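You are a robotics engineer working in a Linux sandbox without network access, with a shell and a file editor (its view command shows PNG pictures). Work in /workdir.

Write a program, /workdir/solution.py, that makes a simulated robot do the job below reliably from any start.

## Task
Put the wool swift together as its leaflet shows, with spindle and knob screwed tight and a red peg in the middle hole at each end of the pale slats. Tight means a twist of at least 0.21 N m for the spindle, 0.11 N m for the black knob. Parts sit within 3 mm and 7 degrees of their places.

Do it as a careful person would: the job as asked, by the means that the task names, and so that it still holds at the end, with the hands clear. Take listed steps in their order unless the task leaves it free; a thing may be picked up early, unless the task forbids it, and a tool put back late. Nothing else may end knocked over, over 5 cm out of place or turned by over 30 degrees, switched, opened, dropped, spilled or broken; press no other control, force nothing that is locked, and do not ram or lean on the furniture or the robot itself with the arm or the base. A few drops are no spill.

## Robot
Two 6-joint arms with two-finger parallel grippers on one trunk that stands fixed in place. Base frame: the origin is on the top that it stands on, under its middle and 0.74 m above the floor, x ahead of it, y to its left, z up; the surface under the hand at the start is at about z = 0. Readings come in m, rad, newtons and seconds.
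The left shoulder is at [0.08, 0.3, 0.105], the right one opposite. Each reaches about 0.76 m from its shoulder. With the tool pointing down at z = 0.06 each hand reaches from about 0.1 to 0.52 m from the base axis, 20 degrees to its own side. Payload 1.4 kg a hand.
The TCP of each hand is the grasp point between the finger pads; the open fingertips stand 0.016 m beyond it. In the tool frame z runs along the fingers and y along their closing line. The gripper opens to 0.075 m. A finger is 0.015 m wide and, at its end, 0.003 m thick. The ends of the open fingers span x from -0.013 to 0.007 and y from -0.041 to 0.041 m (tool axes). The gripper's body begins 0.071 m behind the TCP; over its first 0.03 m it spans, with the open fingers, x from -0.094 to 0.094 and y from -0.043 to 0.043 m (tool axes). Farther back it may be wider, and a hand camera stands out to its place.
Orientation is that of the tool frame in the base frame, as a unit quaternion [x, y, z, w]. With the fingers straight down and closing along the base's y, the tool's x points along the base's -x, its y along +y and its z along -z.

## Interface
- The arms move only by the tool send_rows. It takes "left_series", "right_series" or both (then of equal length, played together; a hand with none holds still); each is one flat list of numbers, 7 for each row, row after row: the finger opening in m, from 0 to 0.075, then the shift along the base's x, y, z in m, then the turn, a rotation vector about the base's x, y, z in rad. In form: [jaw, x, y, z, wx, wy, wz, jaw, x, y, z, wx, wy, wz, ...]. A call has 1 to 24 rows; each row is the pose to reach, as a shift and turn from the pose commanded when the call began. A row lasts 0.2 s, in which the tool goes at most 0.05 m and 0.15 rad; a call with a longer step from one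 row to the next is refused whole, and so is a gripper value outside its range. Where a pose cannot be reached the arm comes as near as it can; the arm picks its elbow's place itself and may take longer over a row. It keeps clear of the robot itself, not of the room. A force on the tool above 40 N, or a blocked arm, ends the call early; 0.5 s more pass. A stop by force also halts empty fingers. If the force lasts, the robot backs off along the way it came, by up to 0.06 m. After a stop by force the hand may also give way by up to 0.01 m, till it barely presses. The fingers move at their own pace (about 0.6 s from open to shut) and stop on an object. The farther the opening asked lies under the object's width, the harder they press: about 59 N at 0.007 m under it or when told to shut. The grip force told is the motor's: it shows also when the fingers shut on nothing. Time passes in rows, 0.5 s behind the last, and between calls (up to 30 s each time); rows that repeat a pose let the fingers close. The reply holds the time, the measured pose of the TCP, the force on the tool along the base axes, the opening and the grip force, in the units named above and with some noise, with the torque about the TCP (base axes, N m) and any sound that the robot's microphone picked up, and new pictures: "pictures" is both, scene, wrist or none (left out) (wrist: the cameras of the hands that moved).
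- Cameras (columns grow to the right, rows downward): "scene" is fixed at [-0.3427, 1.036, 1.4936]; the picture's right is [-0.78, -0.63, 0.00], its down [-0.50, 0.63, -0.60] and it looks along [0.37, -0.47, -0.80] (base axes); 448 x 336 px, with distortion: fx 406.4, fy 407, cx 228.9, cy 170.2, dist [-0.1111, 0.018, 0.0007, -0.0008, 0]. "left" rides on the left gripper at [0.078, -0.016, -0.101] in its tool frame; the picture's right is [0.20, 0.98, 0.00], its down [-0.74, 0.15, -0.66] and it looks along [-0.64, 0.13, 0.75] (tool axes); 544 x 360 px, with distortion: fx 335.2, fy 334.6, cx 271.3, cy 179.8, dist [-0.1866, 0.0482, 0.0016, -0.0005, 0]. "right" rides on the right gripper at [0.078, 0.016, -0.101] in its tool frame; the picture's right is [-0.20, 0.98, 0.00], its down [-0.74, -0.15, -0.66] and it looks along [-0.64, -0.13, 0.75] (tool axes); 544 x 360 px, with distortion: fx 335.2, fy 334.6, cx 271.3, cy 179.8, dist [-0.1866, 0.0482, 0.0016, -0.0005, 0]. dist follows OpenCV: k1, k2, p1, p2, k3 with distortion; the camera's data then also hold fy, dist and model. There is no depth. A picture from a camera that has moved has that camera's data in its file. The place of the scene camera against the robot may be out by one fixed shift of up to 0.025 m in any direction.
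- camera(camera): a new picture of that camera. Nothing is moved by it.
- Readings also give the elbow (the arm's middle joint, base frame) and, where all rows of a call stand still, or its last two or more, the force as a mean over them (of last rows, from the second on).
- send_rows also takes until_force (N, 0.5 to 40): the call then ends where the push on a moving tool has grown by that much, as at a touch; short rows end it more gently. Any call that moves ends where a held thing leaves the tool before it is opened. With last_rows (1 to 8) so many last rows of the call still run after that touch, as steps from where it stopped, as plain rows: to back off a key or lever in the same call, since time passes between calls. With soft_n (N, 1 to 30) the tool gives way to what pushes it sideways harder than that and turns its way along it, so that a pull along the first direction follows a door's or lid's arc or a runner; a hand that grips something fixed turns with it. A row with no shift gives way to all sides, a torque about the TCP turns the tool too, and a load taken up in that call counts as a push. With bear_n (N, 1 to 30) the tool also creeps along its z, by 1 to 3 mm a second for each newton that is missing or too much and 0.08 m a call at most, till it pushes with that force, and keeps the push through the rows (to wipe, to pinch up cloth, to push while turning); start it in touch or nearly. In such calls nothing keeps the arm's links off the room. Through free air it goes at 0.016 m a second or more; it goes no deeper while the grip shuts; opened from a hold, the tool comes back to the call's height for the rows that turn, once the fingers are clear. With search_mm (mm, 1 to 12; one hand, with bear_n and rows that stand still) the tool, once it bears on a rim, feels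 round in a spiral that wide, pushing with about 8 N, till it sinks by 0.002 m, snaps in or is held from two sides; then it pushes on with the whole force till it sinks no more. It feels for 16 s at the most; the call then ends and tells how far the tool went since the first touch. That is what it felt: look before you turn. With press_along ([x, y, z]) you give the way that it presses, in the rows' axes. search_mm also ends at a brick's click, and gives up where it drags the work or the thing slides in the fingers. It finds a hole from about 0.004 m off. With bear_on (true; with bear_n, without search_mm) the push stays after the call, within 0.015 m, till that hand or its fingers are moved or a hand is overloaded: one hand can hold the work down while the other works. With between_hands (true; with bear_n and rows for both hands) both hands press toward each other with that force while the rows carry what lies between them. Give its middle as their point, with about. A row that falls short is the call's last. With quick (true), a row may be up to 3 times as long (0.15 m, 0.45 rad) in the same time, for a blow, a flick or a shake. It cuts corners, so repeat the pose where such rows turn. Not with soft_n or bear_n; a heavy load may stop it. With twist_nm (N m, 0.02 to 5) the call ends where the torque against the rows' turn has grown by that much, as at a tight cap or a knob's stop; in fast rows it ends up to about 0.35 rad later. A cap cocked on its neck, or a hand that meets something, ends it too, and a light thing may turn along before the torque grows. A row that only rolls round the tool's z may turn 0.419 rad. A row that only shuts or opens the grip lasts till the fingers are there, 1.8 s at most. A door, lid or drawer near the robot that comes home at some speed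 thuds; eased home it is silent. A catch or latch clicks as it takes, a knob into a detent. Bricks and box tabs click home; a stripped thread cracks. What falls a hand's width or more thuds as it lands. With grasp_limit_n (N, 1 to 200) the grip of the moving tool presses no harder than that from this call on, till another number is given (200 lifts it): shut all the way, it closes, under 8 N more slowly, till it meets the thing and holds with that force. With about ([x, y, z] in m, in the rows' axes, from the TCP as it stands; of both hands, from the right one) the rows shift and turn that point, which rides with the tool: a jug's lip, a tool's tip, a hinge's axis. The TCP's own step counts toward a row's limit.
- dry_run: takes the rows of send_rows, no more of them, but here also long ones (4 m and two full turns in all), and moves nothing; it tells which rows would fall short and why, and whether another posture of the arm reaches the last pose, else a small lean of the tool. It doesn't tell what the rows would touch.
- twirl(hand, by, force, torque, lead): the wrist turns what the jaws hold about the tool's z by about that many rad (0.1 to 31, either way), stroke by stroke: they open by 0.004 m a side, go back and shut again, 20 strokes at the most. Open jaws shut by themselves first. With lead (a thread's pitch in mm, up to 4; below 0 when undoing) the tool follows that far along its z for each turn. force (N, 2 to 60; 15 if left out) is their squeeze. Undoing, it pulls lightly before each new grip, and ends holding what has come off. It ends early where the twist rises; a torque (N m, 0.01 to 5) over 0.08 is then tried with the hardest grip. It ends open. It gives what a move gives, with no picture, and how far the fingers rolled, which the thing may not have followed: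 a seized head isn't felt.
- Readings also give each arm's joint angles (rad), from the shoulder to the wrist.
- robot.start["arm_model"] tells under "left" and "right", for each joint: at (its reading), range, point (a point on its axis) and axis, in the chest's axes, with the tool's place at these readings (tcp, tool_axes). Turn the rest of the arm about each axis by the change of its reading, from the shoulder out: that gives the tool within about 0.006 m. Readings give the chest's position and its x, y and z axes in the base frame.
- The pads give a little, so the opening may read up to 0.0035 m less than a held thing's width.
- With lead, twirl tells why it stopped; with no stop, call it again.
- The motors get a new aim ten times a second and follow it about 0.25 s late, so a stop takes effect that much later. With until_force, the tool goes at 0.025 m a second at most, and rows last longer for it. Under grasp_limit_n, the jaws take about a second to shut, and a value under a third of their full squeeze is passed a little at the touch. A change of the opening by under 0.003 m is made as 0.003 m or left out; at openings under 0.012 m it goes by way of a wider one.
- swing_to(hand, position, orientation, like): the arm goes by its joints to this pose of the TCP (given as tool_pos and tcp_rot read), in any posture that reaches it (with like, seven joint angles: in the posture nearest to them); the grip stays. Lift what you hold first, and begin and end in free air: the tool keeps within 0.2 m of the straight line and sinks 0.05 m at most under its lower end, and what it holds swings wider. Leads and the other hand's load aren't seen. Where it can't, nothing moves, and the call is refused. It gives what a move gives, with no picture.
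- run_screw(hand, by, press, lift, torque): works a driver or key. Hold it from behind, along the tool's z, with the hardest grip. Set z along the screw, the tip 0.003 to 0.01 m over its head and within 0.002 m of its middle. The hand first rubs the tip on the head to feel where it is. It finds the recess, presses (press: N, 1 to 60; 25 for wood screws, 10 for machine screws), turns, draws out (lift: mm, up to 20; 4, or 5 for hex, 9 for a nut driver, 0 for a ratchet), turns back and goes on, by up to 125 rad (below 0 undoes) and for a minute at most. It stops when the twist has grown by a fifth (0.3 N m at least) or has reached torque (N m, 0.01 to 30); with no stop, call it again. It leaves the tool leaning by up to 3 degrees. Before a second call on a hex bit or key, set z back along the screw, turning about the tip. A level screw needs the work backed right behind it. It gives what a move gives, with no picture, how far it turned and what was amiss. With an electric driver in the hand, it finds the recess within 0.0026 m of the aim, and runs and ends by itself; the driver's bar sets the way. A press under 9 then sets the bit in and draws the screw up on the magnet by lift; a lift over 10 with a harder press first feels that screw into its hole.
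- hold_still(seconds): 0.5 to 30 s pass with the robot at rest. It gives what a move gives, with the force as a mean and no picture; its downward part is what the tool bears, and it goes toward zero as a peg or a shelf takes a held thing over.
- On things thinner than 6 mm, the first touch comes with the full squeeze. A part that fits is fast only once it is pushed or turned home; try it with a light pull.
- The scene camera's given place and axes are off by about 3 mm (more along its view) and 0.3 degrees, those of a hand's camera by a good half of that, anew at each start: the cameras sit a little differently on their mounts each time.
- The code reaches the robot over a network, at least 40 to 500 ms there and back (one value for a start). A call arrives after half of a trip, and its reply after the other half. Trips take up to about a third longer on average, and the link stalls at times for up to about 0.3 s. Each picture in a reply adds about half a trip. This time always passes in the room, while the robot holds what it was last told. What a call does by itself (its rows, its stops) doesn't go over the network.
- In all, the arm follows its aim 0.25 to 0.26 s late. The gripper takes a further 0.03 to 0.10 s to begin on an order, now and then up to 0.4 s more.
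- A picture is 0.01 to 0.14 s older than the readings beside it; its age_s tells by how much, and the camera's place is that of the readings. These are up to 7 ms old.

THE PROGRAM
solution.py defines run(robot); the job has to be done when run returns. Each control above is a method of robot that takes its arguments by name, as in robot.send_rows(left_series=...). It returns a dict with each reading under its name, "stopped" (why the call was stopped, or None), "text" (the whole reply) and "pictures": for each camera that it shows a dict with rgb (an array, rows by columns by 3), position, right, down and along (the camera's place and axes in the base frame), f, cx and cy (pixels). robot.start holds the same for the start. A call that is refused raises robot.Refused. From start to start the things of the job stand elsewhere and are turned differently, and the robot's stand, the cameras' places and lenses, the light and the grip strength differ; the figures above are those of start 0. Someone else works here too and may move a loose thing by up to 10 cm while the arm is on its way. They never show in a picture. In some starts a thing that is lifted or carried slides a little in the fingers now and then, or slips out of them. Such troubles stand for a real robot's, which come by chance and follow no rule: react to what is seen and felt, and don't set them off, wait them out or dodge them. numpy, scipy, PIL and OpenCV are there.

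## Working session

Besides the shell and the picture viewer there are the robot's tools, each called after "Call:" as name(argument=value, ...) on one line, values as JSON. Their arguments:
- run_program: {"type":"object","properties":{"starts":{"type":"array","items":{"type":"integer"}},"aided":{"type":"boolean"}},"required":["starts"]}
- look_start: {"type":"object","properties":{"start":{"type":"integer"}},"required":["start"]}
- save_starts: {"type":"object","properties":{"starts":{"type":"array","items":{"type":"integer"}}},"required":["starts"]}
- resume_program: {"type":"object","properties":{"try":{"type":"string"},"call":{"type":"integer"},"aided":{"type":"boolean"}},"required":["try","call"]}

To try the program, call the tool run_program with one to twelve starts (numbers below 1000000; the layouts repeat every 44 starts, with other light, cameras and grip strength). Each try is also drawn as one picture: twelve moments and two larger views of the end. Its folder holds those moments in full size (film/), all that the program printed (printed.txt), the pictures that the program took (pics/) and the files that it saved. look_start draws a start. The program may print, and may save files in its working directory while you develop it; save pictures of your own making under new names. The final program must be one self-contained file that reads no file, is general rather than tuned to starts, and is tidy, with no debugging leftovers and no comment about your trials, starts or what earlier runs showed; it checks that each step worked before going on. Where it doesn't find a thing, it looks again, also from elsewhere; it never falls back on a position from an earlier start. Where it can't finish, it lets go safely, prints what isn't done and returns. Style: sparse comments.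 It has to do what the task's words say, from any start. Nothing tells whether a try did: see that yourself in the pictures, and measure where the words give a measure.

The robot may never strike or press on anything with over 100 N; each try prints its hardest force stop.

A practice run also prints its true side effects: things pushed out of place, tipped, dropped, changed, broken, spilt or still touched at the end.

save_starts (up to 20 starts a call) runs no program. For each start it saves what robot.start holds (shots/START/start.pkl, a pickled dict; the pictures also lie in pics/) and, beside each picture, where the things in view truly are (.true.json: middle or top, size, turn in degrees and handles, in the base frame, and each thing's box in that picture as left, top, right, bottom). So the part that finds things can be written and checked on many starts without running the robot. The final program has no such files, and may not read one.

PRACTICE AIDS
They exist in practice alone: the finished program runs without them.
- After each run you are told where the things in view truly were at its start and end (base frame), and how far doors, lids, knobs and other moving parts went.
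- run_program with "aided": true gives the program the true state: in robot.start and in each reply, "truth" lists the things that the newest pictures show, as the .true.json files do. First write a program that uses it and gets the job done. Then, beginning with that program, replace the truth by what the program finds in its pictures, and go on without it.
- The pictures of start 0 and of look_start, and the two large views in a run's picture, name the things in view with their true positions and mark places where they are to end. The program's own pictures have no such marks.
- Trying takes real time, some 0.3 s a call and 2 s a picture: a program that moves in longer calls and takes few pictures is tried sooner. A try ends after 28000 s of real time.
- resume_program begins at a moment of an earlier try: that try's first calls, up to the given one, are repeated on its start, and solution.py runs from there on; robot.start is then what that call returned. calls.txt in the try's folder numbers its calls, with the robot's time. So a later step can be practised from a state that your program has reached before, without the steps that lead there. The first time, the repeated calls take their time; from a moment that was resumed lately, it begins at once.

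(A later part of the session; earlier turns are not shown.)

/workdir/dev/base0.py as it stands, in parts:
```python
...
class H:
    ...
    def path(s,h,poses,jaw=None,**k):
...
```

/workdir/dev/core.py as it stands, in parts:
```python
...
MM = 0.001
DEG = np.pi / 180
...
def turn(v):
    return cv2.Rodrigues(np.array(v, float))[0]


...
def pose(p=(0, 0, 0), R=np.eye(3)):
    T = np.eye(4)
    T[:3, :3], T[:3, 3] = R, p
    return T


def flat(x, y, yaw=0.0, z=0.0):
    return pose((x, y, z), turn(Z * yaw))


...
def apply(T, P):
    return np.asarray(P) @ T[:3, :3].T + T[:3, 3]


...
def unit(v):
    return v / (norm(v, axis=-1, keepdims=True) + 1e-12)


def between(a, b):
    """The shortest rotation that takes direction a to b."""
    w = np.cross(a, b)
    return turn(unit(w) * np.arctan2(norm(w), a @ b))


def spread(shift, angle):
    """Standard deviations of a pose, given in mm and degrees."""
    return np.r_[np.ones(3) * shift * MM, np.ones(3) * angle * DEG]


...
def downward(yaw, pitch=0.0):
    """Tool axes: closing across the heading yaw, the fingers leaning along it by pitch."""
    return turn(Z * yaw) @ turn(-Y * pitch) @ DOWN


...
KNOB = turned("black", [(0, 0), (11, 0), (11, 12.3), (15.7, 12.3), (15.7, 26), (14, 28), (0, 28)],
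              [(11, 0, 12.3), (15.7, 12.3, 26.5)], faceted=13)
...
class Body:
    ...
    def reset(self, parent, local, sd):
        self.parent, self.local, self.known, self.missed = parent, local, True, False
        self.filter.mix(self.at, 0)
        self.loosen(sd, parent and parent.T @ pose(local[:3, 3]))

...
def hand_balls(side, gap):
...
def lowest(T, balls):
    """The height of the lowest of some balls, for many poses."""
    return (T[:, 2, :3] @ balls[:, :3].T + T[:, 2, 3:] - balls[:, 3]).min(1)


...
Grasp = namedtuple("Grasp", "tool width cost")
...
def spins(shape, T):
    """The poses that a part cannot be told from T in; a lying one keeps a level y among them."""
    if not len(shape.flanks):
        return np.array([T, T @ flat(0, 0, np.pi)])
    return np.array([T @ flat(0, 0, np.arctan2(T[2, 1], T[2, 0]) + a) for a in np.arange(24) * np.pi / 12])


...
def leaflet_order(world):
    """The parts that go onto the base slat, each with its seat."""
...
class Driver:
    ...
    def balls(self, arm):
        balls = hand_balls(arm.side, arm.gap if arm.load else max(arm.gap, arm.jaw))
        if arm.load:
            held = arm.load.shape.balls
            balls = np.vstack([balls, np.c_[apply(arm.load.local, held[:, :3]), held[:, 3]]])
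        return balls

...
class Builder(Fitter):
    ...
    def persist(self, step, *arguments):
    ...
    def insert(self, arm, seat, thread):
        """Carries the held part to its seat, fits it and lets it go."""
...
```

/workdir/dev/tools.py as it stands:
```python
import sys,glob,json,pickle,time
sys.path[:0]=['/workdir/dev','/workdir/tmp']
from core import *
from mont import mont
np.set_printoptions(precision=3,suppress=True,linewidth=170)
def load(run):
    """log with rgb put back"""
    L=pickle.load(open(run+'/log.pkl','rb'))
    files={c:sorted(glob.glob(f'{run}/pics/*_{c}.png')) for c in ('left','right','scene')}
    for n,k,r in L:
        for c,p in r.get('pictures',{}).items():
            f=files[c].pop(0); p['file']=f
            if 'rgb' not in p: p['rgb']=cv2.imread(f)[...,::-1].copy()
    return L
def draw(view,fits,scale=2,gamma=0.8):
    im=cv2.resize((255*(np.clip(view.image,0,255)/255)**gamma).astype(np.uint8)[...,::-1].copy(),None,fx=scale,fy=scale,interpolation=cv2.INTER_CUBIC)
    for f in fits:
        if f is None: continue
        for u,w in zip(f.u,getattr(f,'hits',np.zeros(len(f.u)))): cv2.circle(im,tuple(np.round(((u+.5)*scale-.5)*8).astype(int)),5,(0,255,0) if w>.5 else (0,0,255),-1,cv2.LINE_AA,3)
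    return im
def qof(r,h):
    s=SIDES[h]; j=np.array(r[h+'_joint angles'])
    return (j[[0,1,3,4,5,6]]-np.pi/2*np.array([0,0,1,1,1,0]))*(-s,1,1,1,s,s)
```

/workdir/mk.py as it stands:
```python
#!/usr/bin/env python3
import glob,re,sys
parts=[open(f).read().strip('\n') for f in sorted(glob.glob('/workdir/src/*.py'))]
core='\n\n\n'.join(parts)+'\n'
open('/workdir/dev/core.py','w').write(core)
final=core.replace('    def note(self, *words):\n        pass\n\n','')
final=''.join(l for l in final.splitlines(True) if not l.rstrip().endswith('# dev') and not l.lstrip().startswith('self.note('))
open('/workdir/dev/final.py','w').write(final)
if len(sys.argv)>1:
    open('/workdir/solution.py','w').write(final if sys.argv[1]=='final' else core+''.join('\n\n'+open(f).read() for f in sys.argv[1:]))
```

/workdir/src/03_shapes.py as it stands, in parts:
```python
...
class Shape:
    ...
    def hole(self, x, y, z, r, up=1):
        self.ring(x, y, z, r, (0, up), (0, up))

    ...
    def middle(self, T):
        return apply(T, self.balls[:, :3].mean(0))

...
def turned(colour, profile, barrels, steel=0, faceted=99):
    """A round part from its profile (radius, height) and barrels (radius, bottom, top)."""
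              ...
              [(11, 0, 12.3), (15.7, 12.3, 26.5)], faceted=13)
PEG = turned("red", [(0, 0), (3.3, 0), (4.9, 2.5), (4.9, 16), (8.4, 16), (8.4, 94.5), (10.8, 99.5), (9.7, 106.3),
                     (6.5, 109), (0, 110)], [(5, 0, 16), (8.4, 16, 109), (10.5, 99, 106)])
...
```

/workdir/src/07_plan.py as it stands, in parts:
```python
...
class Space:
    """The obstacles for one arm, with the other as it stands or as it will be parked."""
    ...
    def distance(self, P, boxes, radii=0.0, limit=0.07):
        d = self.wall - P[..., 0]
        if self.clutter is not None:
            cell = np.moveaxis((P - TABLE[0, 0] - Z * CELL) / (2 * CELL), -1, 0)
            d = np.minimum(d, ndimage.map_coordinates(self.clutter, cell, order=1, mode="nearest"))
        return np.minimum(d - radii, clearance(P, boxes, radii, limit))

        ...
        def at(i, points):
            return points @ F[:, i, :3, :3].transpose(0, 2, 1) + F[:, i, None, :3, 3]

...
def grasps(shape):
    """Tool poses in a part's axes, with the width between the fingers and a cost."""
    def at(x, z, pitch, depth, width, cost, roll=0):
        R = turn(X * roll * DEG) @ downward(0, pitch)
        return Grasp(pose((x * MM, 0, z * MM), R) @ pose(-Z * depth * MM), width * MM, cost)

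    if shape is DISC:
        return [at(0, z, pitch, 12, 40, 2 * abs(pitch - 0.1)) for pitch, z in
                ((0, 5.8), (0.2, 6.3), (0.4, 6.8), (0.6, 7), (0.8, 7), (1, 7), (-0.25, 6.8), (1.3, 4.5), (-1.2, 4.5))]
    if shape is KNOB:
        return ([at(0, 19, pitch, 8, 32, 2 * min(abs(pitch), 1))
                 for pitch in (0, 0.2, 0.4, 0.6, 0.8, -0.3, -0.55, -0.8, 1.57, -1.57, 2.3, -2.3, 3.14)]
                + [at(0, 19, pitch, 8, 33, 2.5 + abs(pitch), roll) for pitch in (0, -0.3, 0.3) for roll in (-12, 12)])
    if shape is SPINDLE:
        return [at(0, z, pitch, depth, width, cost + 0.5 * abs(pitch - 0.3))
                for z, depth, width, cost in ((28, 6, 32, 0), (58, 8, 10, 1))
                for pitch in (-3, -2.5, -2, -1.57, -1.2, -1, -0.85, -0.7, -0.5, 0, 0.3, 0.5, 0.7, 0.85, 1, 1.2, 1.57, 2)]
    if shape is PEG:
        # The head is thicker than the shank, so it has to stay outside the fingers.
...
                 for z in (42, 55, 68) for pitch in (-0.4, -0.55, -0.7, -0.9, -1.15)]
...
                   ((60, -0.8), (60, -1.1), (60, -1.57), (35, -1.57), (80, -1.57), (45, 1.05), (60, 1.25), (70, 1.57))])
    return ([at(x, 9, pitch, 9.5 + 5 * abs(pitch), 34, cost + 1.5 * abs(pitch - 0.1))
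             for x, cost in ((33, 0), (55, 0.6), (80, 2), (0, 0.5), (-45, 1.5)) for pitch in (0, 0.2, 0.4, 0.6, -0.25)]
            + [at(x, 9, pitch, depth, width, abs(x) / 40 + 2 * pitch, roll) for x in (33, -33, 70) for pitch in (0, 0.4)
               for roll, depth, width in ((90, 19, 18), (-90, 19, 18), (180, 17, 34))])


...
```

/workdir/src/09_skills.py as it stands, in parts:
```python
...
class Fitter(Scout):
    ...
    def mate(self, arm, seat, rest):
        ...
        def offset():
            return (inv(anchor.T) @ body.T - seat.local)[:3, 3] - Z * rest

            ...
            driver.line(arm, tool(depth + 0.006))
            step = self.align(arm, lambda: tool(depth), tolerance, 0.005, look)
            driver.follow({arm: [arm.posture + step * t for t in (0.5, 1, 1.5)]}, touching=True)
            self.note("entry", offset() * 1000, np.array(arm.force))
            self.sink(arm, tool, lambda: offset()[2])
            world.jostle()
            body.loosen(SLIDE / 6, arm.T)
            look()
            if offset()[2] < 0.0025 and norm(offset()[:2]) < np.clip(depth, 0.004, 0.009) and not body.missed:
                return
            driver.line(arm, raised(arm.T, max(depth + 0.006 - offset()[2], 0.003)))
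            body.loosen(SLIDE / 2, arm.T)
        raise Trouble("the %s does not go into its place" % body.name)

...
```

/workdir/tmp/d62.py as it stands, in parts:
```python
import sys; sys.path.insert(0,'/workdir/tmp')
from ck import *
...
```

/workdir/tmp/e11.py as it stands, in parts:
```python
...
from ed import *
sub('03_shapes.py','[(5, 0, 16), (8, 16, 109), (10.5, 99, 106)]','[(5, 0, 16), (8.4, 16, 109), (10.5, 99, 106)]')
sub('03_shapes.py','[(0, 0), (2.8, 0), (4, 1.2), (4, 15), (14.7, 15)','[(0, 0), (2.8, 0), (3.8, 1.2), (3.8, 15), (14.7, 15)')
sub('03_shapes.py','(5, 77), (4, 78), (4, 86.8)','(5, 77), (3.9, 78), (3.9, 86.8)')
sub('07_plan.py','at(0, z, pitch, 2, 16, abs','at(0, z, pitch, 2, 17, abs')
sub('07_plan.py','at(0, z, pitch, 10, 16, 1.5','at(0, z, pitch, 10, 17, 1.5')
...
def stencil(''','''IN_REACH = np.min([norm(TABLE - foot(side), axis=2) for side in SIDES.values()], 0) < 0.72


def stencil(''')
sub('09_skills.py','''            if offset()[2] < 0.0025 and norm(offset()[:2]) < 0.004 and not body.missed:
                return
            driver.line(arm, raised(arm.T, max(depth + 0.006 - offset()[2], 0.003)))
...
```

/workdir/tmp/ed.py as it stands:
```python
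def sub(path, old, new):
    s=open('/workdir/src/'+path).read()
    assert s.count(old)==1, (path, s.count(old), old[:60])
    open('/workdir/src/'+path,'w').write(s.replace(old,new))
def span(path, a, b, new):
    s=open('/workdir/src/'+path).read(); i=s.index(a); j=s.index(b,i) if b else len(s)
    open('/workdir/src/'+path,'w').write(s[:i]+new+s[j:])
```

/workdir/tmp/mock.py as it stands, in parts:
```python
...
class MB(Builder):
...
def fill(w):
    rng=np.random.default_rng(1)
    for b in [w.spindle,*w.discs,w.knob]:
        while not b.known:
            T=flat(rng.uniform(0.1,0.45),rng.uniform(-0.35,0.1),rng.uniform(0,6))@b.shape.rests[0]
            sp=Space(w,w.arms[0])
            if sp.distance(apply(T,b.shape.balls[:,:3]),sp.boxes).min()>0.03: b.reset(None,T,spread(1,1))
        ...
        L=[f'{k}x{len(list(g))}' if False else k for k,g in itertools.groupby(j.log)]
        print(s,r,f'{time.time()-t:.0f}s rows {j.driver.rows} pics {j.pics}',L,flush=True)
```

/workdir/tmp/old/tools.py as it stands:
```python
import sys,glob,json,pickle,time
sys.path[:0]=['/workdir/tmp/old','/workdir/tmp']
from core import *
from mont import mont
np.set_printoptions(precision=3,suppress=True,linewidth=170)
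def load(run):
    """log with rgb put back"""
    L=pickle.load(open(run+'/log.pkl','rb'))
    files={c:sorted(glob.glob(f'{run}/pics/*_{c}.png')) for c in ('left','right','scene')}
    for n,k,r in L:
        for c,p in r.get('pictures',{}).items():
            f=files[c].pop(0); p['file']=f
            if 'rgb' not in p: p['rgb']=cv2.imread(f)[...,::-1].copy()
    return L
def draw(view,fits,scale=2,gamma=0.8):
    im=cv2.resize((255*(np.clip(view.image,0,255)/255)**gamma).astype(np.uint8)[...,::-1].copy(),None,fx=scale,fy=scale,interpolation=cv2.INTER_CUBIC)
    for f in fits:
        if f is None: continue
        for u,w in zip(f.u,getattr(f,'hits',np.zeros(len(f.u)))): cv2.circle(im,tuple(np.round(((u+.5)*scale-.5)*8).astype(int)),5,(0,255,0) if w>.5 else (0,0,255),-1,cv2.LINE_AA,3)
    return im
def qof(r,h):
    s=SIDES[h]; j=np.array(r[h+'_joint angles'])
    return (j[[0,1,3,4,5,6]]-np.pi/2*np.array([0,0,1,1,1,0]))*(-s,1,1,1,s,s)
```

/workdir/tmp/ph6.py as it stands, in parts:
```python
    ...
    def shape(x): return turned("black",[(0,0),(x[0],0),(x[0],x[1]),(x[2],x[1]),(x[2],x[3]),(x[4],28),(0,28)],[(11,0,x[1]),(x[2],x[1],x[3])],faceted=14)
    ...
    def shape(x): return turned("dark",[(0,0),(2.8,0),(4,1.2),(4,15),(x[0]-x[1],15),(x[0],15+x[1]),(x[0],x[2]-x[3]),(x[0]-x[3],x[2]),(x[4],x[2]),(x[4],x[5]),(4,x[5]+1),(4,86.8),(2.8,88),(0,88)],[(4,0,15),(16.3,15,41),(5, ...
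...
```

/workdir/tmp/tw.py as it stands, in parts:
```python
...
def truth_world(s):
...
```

```bash
cd /workdir && cat > tmp/e14.py <<'E'
import sys; sys.path.insert(0,'/workdir/tmp')
from ed import *
sub('07_plan.py','''                 for pitch in (0, 0.2, 0.4, 0.6, 0.8, -0.3, -0.55, -0.8, 1.57, -1.57, 2.3, -2.3, 3.14)]
''','''                 for pitch in (0, 0.2, 0.4, 0.6, 0.8, -0.3, -0.55, -0.8, 1.57, -1.57, 3.14)]
                + [at(0, 15.5, pitch, 11, 32, 2) for pitch in (2.3, -2.3, 2.6, -2.6)]
''')
sub('03_shapes.py','''PEG = turned(''','''KNOB.hole(0, 0, 0, 4.2, -1)
PEG = turned(''')
sub('09_skills.py','''            if offset()[2] < 0.0025 and norm(offset()[:2]) < np.clip(depth, 0.004, 0.009) and not body.missed:
''','''            if offset()[2] < min(0.0025, 0.8 * depth) and norm(offset()[:2]) < min(0.009, depth) and not body.missed:
''')
E
python3 tmp/e14.py; ./mk.py; cat > tmp/fall.py <<'E'
from mock import *
import io,contextlib
class FB(MB):
    def put(s,a,T):
        b=a.load; super().put(a,T)
        rest=max(b.shape.rests,key=lambda r:r[2,:3]@b.T[2,:3]) if not len(b.shape.flanks) else max(b.shape.rests,key=lambda r:-abs(r[2,2]-b.T[2,2]))
        if abs(rest[2,2]-b.T[2,2])>0.01 or not len(b.shape.flanks) and abs(rest[2,1]-b.T[2,1])>0.01:
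            up=rest[2,:3] if not len(b.shape.flanks) else unit(b.T[2,:3]*(1,1,0))*np.sqrt(1-rest[2,2]**2)+Z*rest[2,2]
            m=b.shape.middle(b.T); T=pose(R=between(b.T[:3,:3]@up,Z)@b.T[:3,:3]); T[:3,3]=m-b.shape.middle(T); T[2,3]=rest[2,3] if len(b.shape.flanks) else T[2,3]+b.shape.middle(rest)[2]-b.shape.middle(T)[2]
            b.local=T
        s.log.append(f'{b.T[2,2]:.1f}')
rng=np.random.default_rng(int(sys.argv[2]))
for name in sys.argv[3:]:
  for k in range(int(sys.argv[1])):
    lay=int(rng.integers(0,22)); w=truth_world(lay); fill(w); j=FB(w)
    part,r=name.split(':'); b=getattr(w,part); b=b[0] if isinstance(b,list) else b
    with contextlib.redirect_stdout(io.StringIO()):
        j.persist(j.lay_base)
        order=list(leaflet_order(w)); n=order.index(b) if b in order[:7] else 7
        if part=='discs': n=2
        for i in range(n): j.persist(j.stack,i)
        if part=='discs': b=w.discs[0]
        while True:
            T=flat(rng.uniform(0.15,0.45),rng.uniform(-0.3,0.4),rng.uniform(0,6.3))@b.shape.rests[int(r)]
            sp=Space(w,w.arms[0],[b])
            if sp.distance(apply(T,b.shape.balls[:,:3]),sp.boxes).min()>0.012: break
        b.reset(None,T,spread(1,1)); j.log=[]; t=time.time(); core.TRIES=2
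        try: j.persist(j.stack,n) if n<7 else j.persist(j.add_peg); res='ok'
        except Trouble as e: res='FAIL '+str(e)
        core.TRIES=9
    print(name,lay,(T[:2,3]*1000).round(),res,f'{time.time()-t:.0f}s',' '.join(x.replace('relay ','>')[:9] for x in j.log)[:150],flush=True)
E
export OMP_NUM_THREADS=1; cd tmp; (timeout 560 python3 fall.py 4 1 knob:2 knob:1 discs:1 > m1.txt & timeout 560 python3 fall.py 3 2 lower:1 upper:2 cross:2 pegs:0 > m2.txt; wait) 2>&1 | tail; cat m1.txt m2.txt
```

```text
knob:2 10 [376.  77.] FAIL the knob cannot be taken to its place 74s >knob -1.0 >knob -1.0 >knob -1.0 >knob -1.0 >knob -1.0 >knob -1.0 >knob -1.0 >knob -1.0 >knob -1.0 T:the kno >knob -1.0 >knob -1.0 >knob -1.0 >knob -1
knob:2 11 [190. -18.] FAIL the knob cannot be taken to its place 21s T:the kno locate kn T:the kno
knob:2 11 [444. 373.] FAIL the knob cannot be taken to its place 81s >knob -1.0 >knob -1.0 >knob -1.0 >knob -1.0 >knob -1.0 >knob -1.0 >knob -1.0 >knob -1.0 >knob -1.0 T:the kno >knob -1.0 >knob -1.0 >knob -1.0 >knob -1
knob:2 5 [ 312. -106.] FAIL the knob cannot be taken to its place 135s >knob -1.0 >knob -1.0 >knob -1.0 >knob -1.0 >knob -1.0 >knob -1.0 >knob -1.0 >knob -1.0 >knob -1.0 T:the kno >knob -1.0 >knob -1.0 >knob -1.0 >knob -1
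knob:1 7 [ 316. -230.] FAIL the knob cannot be taken to its place 77s >knob 0.0 >knob 0.0 >knob 0.0 >knob 0.0 >knob 0.0 >knob 0.0 >knob 0.0 >knob 0.0 >knob 0.0 T:the kno >knob 0.0 >knob 0.0 >knob 0.0 >knob 0.0 >knob 0.0 
lower:1 18 [235. 277.] ok 5s >lower pa 1.0
lower:1 5 [ 315. -203.] ok 16s >lower pa 1.0
lower:1 14 [278. 152.] ok 5s >lower pa 1.0 noview
upper:2 14 [291. 186.] FAIL the upper pale slat cannot be taken to its place 132s >upper pa -1.0 >upper pa -1.0 >upper pa -1.0 >upper pa -1.0 >upper pa -1.0 >upper pa -1.0 >upper pa -1.0 >upper pa -1.0 >upper pa -1.0 T:the upp >uppe
upper:2 10 [211. 319.] FAIL the upper pale slat cannot be taken to its place 115s >upper pa -1.0 >upper pa -1.0 >upper pa -1.0 >upper pa -1.0 >upper pa -1.0 >upper pa -1.0 >upper pa -1.0 >upper pa -1.0 >upper pa -1.0 T:the upp >uppe
upper:2 2 [305. 115.] FAIL the upper pale slat cannot be taken to its place 115s >upper pa -1.0 >upper pa -1.0 >upper pa -1.0 >upper pa -1.0 >upper pa -1.0 >upper pa -1.0 >upper pa -1.0 >upper pa -1.0 >upper pa -1.0 T:the upp >uppe
```

```bash
cd /workdir && cat > tmp/d62.py <<'E'
import sys; sys.path.insert(0,'/workdir/tmp')
from ck import *
np.set_printoptions(precision=1,suppress=True,linewidth=200)
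def at(x, z, pitch, depth, width, cost, roll=0):
    R = turn(X * roll * DEG) @ downward(0, pitch)
    return Grasp(pose((x * MM, 0, z * MM), R) @ pose(-Z * depth * MM), width * MM, cost)
balls=hand_balls(1,0.045)
for name,rest,ps in (('down',KNOB.rests[2],(2.2,2.35,2.5,2.65)),('up',KNOB.rests[0],(0.6,0.8,0.95))):
  for p in ps:
    for sgn in (1,-1):
      out=[]
      for z,dep in ((19,8),(19,11),(17,11),(15.5,11),(15.5,13)):
        g=at(0,z,sgn*p,dep,32,0); r=[]
        for R in (rest,KNOB.rests[1]):
            T=spins(KNOB,R)@g.tool; T=T[(abs(T[:,2,1])<0.05)&(T[:,2,2]<0)]
            r.append(lowest(T,balls).max()*1000)
        out.append(f'z{z}d{dep}: {r[0]:.1f}/{r[1]:.1f}')
      print(name,sgn*p,' '.join(out))
E
python3 tmp/d62.py
```

```text
down 2.2 z19d8: -35.5/6.1 z19d11: -33.7/8.5 z17d11: -31.7/8.5 z15.5d11: -30.2/8.5 z15.5d13: -29.1/10.1
down -2.2 z19d8: -10.4/4.0 z19d11: -8.6/6.4 z17d11: -6.6/6.4 z15.5d11: -5.1/6.4 z15.5d13: -4.0/8.0
down 2.35 z19d8: -19.9/6.1 z19d11: -17.8/8.3 z17d11: -15.8/8.3 z15.5d11: -14.3/8.3 z15.5d13: -12.9/9.7
down -2.35 z19d8: -0.6/-11.9 z19d11: 1.6/-9.8 z17d11: 3.6/-9.8 z15.5d11: 5.1/-9.8 z15.5d13: 6.5/-8.4
down 2.5 z19d8: -4.0/-2.0 z19d11: -1.6/-0.2 z17d11: 0.4/-0.2 z15.5d11: 1.9/-0.2 z15.5d13: 3.5/1.0
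down -2.5 z19d8: -0.6/-27.6 z19d11: 1.8/-25.8 z17d11: 3.8/-25.8 z15.5d11: 5.3/-25.8 z15.5d13: 6.9/-24.6
down 2.65 z19d8: -0.0/-23.1 z19d11: 2.6/-21.7 z17d11: 4.6/-21.7 z15.5d11: 6.1/-21.7 z15.5d13: 7.9/-20.7
down -2.65 z19d8: -0.5/-42.5 z19d11: 2.1/-41.1 z17d11: 4.1/-41.1 z15.5d11: 5.6/-41.1 z15.5d13: 7.4/-40.2
up 0.6 z19d8: 9.4/-31.8 z19d11: 11.9/-30.1 z17d11: 9.9/-30.1 z15.5d11: 8.4/-30.1 z15.5d13: 10.0/-29.0
up -0.6 z19d8: 10.0/-7.8 z19d11: 12.4/-6.1 z17d11: 10.4/-6.1 z15.5d11: 8.9/-6.1 z15.5d13: 10.6/-5.0
up 0.8 z19d8: 9.5/-11.1 z19d11: 11.5/-8.9 z17d11: 9.5/-8.9 z15.5d11: 8.0/-8.9 z15.5d13: 9.4/-7.5
up -0.8 z19d8: -10.8/6.1 z19d11: -8.7/8.3 z17d11: -10.7/8.3 z15.5d11: -12.2/8.3 z15.5d13: -10.8/9.7
up 0.95 z19d8: -1.6/4.9 z19d11: 0.1/7.3 z17d11: -1.9/7.3 z15.5d11: -3.4/7.3 z15.5d13: -2.2/8.9
up -0.95 z19d8: -26.4/6.1 z19d11: -24.6/8.5 z17d11: -26.6/8.5 z15.5d11: -28.1/8.5 z15.5d13: -27.0/10.1
```

```bash
cd /workdir; wc -l src/*.py; cat src/07_plan.py
```

```text
   116 src/01_math.py
    73 src/02_kin.py
   208 src/03_shapes.py
   230 src/04_vision.py
   364 src/05_world.py
   216 src/06_find.py
   262 src/07_plan.py
   208 src/07z_site.py
   137 src/08_motion.py
   426 src/09_skills.py
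   307 src/10_task.py
  2547 total
# ---------------------------------------------------------------- planning

# Rows of balls across a finger: z, radius, the x of the rearmost, how many.
FINGER = [(14.4, 1.5, -4, 3), (8, 2, -10, 3), (0, 2.7, -17, 4), (-10, 3.8, -25, 5), (-22, 6.5, -34, 5),
          (-37, 9.5, -52, 5), (-57, 12, -84, 6)]
REACH = np.array([0.4, 0.4, 0.35, 0.25, 0.2, 0.17])


@functools.lru_cache
def hand_balls(side, gap):
    balls = [(x, s * (gap / MM / 2 + r), z, r + max(-z, 0) / 20) for s in (-1, 1)
             for z, r, back, n in FINGER for x in np.linspace(back, 6.5 - r, n)]
    balls += [(x, y, -80, 22) for x in (-77, -54, -31, -9) for y in (-30, 0, 30)]
    balls += [(-50, 0, -115, 42), (-44, 0, -165, 38), (80, -16 * side, -108, 23), (50, -12 * side, -114, 18),
              (18, -6 * side, -117, 20)]
    return np.array(balls) * MM


def lowest(T, balls):
    """The height of the lowest of some balls, for many poses."""
    return (T[:, 2, :3] @ balls[:, :3].T + T[:, 2, 3:] - balls[:, 3]).min(1)


def rest_posture(arm):
    return np.array([70 * DEG * arm.side, -0.1, -0.2, -0.25, 0, 0])


class Space:
    """The obstacles for one arm, with the other as it stands or as it will be parked."""

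    # The robot refuses to take its arms nearer to each other than about this.
    GUARD = 0.045

    def __init__(self, world, arm, but=(), extra=(), parked=False):
        self.arm, self.clutter, other = arm, world.clutter, world.other(arm)
        self.boxes = world.boxes(but) + STAND.placed() + list(extra)
        limbs = other.limbs(rest_posture(other) if parked else other.posture)
        self.boxes += HAND_CAMERA.placed(limbs[-1][1])
        limbs += [(HAND, raised(other.T, -0.04))] * bool(other.load and not parked)
        self.neighbour = [box for shape, T in limbs for box in shape.placed(T)]
        self.wall = world.leaflet.T[0, 3] + 0.195 if world.leaflet.known else 0.64

    def distance(self, P, boxes, radii=0.0, limit=0.07):
        d = self.wall - P[..., 0]
        if self.clutter is not None:
            cell = np.moveaxis((P - TABLE[0, 0] - Z * CELL) / (2 * CELL), -1, 0)
            d = np.minimum(d, ndimage.map_coordinates(self.clutter, cell, order=1, mode="nearest"))
        return np.minimum(d - radii, clearance(P, boxes, radii, limit))

    def room(self, q, balls, others=True, floor=0.0, limit=0.035):
        """The least distance to an obstacle in each posture, for the arm and the balls at its tool."""
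        F = self.arm.stand @ frames(self.arm.side, q)

        def at(i, points):
            return points @ F[:, i, :3, :3].transpose(0, 2, 1) + F[:, i, None, :3, 3]

        hand = at(6, balls[:, :3])
        links = np.hstack([at(2, np.outer([0, -0.06, -0.12], Z)), at(3, np.outer(np.arange(5) * -0.05, X))])
        P, radii = np.hstack([hand, links]), np.r_[balls[:, 3], np.full(8, 0.048)]
        d = np.minimum(self.distance(P, self.boxes, radii, limit), P[..., 2] - floor - radii)
        if others:
            d = np.minimum(d, clearance(P, self.neighbour, radii + self.GUARD * (radii > 0.0105), limit))
        own = clearance((hand - F[:, 2, None, :3, 3]) @ F[:, 2, :3, :3], UPPER_ARM.placed(), balls[:, 3], limit)
        feet = clearance(hand, GUARDED.placed(), balls[:, 3], limit)
        return np.hstack([d, own, feet]).min(1)

    def detours(self, ends, balls, scatter, rng, n=600):
        """Postures round about the way between two; they keep a load level and mostly low."""
        arm, t = self.arm, np.clip(rng.uniform(-0.08, 1.08, (n, 1)), 0, 1)
        tools = arm.stand @ forward(arm.side, ends)
        via = ends[0] + t * (ends[1] - ends[0]) + rng.normal(0, scatter, (n, 6)) * rng.uniform(0, 1, (n, 1))
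        T = arm.stand @ forward(arm.side, via)
        via += rng.uniform(0, 1, (n, 1)) * rng.uniform((0, -0.7, -0.4, 0, 0, 0), (0, 0, 0.2, 0.5, 0, 0), (n, 6))
        if arm.load:
            for tool, up in zip(T, unit((1 - t) * tools[0, 2, :3] + t * tools[1, 2, :3])):
                tool[:3, :3] = between(tool[:3, :3] @ up, Z) @ tool[:3, :3]
            floors = rng.choice([0.024, lowest(tools, balls).max() + 0.005], n)
            T[:, 2, 3] += floors + rng.exponential(0.2 * scatter, n) - lowest(T, balls)
            via = np.where(rng.random((n, 1)) > scatter - 0.15, arm.solve(T), via)
        exits = [T for step in (0.02, 0.04, 0.07) for T in (raised(tools, step), tools @ pose(-Z * step))]
        via = np.vstack([arm.solve(np.vstack(exits)), via])
        return via[arm.leeway(via) > 0.05]

    def route(self, goal, balls, rng):
        """Postures that lead to the goal in straight joint moves, as wide of things as its ends allow."""
        arm = self.arm
        ends = np.array([arm.posture, goal])
        tight = self.room(ends, balls) - 0.002

        def free(q):
            away = norm((q[:, None] - ends) * REACH, axis=2)
            return self.room(q, balls) >= np.minimum((tight + 0.25 * np.maximum(away - 0.01, 0)).min(1), margin)

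        @functools.cache
        def joined(a, b):
            q = np.linspace(a, b, 3 + int(norm(np.subtract(a, b) * REACH) / 0.008))
            return free(q[2::5]).all() and free(q).all()

        def height(q):
            T = arm.stand @ forward(arm.side, q) @ arm.load.local
            return (T[..., 2, :3] @ arm.load.shape.balls[:, :3].T + T[..., 2, 3:]).max(-1)

        for margin, scatter in ((0.02, 0.15), (0.02, 0.35), (0.013, 0.3), (0.009, 0.4), (0.006, 0.5)):
            joined.cache_clear()
            if not arm.load and joined(*map(tuple, ends)):
                return list(ends)
            via = self.detours(ends, balls, scatter, rng)
            nodes = np.vstack([ends, via[free(via)][:90]])
            costs = norm((nodes[:, None] - nodes) * REACH, axis=2)
            if arm.load:
                tops = height(nodes)
                costs *= 0.3 + (tops[:, None] + tops + 4 * height((nodes[:, None] + nodes) / 2)) / 0.3
            costs += 0.05
            for _ in range(700):
                lengths, onward = dijkstra(costs, indices=1, return_predecessors=True)
                if np.isinf(lengths[0]):
                    break
                path = [0]
                while path[-1] != 1:
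                    path.append(onward[path[-1]])
                for a, b in zip(path, path[1:]):
                    if not joined(tuple(nodes[a]), tuple(nodes[b])):
                        costs[a, b] = costs[b, a] = np.inf
                        break
                else:
                    return list(nodes[path])
        raise Blocked("there is no free way for the %s arm" % arm.name)


def vantages(world, arm, point, distance, but=()):
    """Postures from which the hand camera has a free view of a point, each with its cost and line of sight."""
    grid = np.array(list(itertools.product(np.arange(24) * np.pi / 12, (0.2, 0.45, 0.7, 0.9, 1.1),
                                           distance * np.array([1, 1.15, 1.3, 1.5, 1.8]))))
    tools = np.array([pose(R=downward(yaw, lean - 0.45)) for yaw, lean, _ in grid])
    sights = tools[:, :3, :3] @ arm.camera.local[:3, :3] @ unit(np.array([0, -0.25, 1]))
    eyes = point - sights * grid[:, 2:]
    tools[:, :3, 3] = eyes - tools[:, :3, :3] @ arm.camera.local[:3, 3]
    q = arm.solve(tools)
    ok = np.flatnonzero(arm.leeway(q) > 0.1)
    ok = ok[Space(world, arm, [arm.load]).room(q[ok], hand_balls(arm.side, 0.075)) > 0.03] if len(ok) else ok
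    solids = np.vstack([world.other(arm).solids()] + [body.shape.solids @ inv(body.T)
                                                      for body in world.bodies() if body not in but])
    around = point + np.vstack([AROUND[::2] * 0.012, (0, 0, 0), Z * 0.015])
    costs = [grid[i, 2] / distance + 3 * hidden(solids @ pose(eyes[i]), around - eyes[i], 0.002).mean()
             + 0.3 * abs(grid[i, 1] - 0.8) + 0.3 * norm((q[i] - arm.posture) * REACH) for i in ok]
    return [(costs[k], q[ok[k]], sights[ok[k]]) for k in np.argsort(costs)]


Grasp = namedtuple("Grasp", "tool width cost")
Hold = namedtuple("Hold", "cost arm grasp pick place gap parting")


@functools.cache
def grasps(shape):
    """Tool poses in a part's axes, with the width between the fingers and a cost."""
    def at(x, z, pitch, depth, width, cost, roll=0):
        R = turn(X * roll * DEG) @ downward(0, pitch)
        return Grasp(pose((x * MM, 0, z * MM), R) @ pose(-Z * depth * MM), width * MM, cost)

    if shape is DISC:
        return [at(0, z, pitch, 12, 40, 2 * abs(pitch - 0.1)) for pitch, z in
                ((0, 5.8), (0.2, 6.3), (0.4, 6.8), (0.6, 7), (0.8, 7), (1, 7), (-0.25, 6.8), (1.3, 4.5), (-1.2, 4.5))]
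    if shape is KNOB:
        return ([at(0, 19, pitch, 8, 32, 2 * min(abs(pitch), 1))
                 for pitch in (0, 0.2, 0.4, 0.6, 0.8, -0.3, -0.55, -0.8, 1.57, -1.57, 3.14)]
                + [at(0, 15.5, pitch, 11, 32, 2) for pitch in (2.3, -2.3, 2.6, -2.6)]
                + [at(0, 19, pitch, 8, 33, 2.5 + abs(pitch), roll) for pitch in (0, -0.3, 0.3) for roll in (-12, 12)])
    if shape is SPINDLE:
        return [at(0, z, pitch, depth, width, cost + 0.5 * abs(pitch - 0.3))
                for z, depth, width, cost in ((28, 6, 32, 0), (58, 8, 10, 1))
                for pitch in (-3, -2.5, -2, -1.57, -1.2, -1, -0.85, -0.7, -0.5, 0, 0.3, 0.5, 0.7, 0.85, 1, 1.2, 1.57, 2)]
    if shape is PEG:
        # The head is thicker than the shank, so it has to stay outside the fingers.
        return ([at(0, z, pitch, 2, 17, abs(z - 55) / 40 + abs(pitch + 0.6))
                 for z in (42, 55, 68) for pitch in (-0.4, -0.55, -0.7, -0.9, -1.15)]
                + [at(0, z, pitch, 10, 17, 1.5 + abs(abs(pitch) - 0.8)) for z, pitch in
                   ((60, -0.8), (60, -1.1), (60, -1.57), (35, -1.57), (80, -1.57), (45, 1.05), (60, 1.25), (70, 1.57))])
    return ([at(x, 9, pitch, 9.5 + 5 * abs(pitch), 34, cost + 1.5 * abs(pitch - 0.1))
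             for x, cost in ((33, 0), (55, 0.6), (80, 2), (0, 0.5), (-45, 1.5)) for pitch in (0, 0.2, 0.4, 0.6, -0.25)]
            + [at(x, 9, pitch, depth, width, abs(x) / 40 + 2 * pitch, roll) for x in (33, -33, 70) for pitch in (0, 0.4)
               for roll, depth, width in ((90, 19, 18), (-90, 19, 18), (180, 17, 34))])


def grasps_of(body):
    """The grasps of a part, and last the one that it is held in, as it has become if the part has slid."""
    if not body.held:
        return grasps(body.shape)
    grasp, tool = body.parent.hold.grasp, inv(body.local)
    slid = (abs(tool - grasp.tool)[2] > (0.1, 0.1, 0.1, 0.0025)).any()
    return grasps(body.shape) + [grasp._replace(tool=tool) if slid else grasp]


def spins(shape, T):
    """The poses that a part cannot be told from T in; a lying one keeps a level y among them."""
    if not len(shape.flanks):
        return np.array([T, T @ flat(0, 0, np.pi)])
    return np.array([T @ flat(0, 0, np.arctan2(T[2, 1], T[2, 0]) + a) for a in np.arange(24) * np.pi / 12])


BACK, LIFT, HOVER = 0.04, 0.03, 0.015


def rate(space, body, T, lift):
    """For each grasp of a part at the pose T: the cost, tool pose and jaw opening of the best way to take it."""
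    arm, options = space.arm, grasps_of(body)
    tools = spins(body.shape, T)[None] @ np.array([grasp.tool for grasp in options])[:, None]
    q = arm.solve(np.array([tools, tools @ pose(-Z * BACK / 2), tools @ pose(-Z * BACK),
                            raised(tools, lift / 2), raised(tools, lift)]))
    leeways = arm.leeway(q).min(0)
    strain = 3 * ramp(leeways, 0.3, 0.05) + 0.15 * q[0, ..., 5] ** 2 + 0.8 * q[0, ..., 4] ** 2
    strain += 12 * np.maximum(norm(tools[..., :2, 3] - foot(arm.side)[:2], axis=-1) - 0.45, 0)
    strain[(leeways < 0.05) | (abs(tools[..., 2, 1]) > 0.95) | (tools[..., 2, 2] > 0.1)] = np.inf
    costs, gaps, each = np.full(leeways.shape, np.inf), np.zeros(leeways.shape), np.arange(len(options))
    ranks, widths = strain.argsort(1).argsort(1), np.array([grasp.width for grasp in options])
    near = copy.copy(space)
    near.boxes = space.boxes + body.shape.placed(T)
    for (first, last), width, (spare, cost) in itertools.product(
            ((0, 1), (1, 5), (5, 24)), set(widths), ((0.02, 0), (0.011, 0.8), (0.006, 2))):
        i, j = np.nonzero((ranks >= first) & (ranks < last) & (widths == width)[:, None]
                          & (costs.min(1)[:, None] > strain + cost + 0.5))
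        balls = hand_balls(arm.side, width + spare)
        high = lowest(tools[i, j], balls) > 0.0005
        i, j = i[high], j[high]
        if len(i):
            room = np.vstack([near.room(q[:3, i, j].reshape(-1, 6), balls, True, -0.004, 0.006).reshape(3, -1),
                              space.room(q[3:, i, j].reshape(-1, 6), balls, True, -0.004, 0.006).reshape(2, -1)]).min(0)
            total = np.where(room > 0.0012, strain[i, j] + cost + 4 * ramp(room, 0.005, 0), np.inf)
            gaps[i, j] = np.where(total < costs[i, j], width + spare, gaps[i, j])
            costs[i, j] = np.minimum(total, costs[i, j])
    best = costs.argmin(1)
    return costs[each, best], tools[each, best], gaps[each, best]


def ratings(world, body, T, lift=LIFT, gone=(), ghost=()):
    """Both arms' ratings of a part's grasps at T, with some bodies gone and some boxes added."""
    return [rate(Space(world, arm, [body, *gone], ghost, True), body, T, lift) for arm in world.arms]


def holds(world, body, picks, places):
    """The ways for either arm to take a part from one rated pose to another, the best first."""
    found = [Hold(pick[0][i] + place[0][i] + grasp.cost, arm, grasp, pick[1][i], place[1][i], pick[2][i], place[2][i])
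             for arm, pick, place in zip(world.arms, picks, places) for i, grasp in enumerate(grasps_of(body))]
    return sorted((hold for hold in found if np.isfinite(hold.cost)), key=lambda hold: hold.cost)


def cheapest(found):
    return found[0].cost if found else np.inf


def stroke(space, grip):
    """The widest clockwise sweep of headings, up to half a turn, in which a hand can grip a point from above."""
    arm = space.arm
    yaws = np.arctan2(*(grip - foot(arm.side))[1::-1]) + np.linspace(1.85, -1.85, 38)
    tools = np.array([pose(grip, downward(yaw)) for yaw in yaws])
    q = arm.solve(tools)
    ok = (arm.leeway(q) > 0.09) & (arm.leeway(arm.solve(raised(tools, 0.006))) > 0.06)
    if ok.any():
        ok[ok] = space.room(q[ok], hand_balls(arm.side, 0.056)) > 0.003
    runs = [yaws[part] for part, in ndimage.find_objects(ndimage.label(ok)[0])]
    run = max(runs, key=len, default=yaws[:1])
    spare = max(len(run) - 32, 0) // 2
    return run[spare], run[spare:spare + 32][-1]
```

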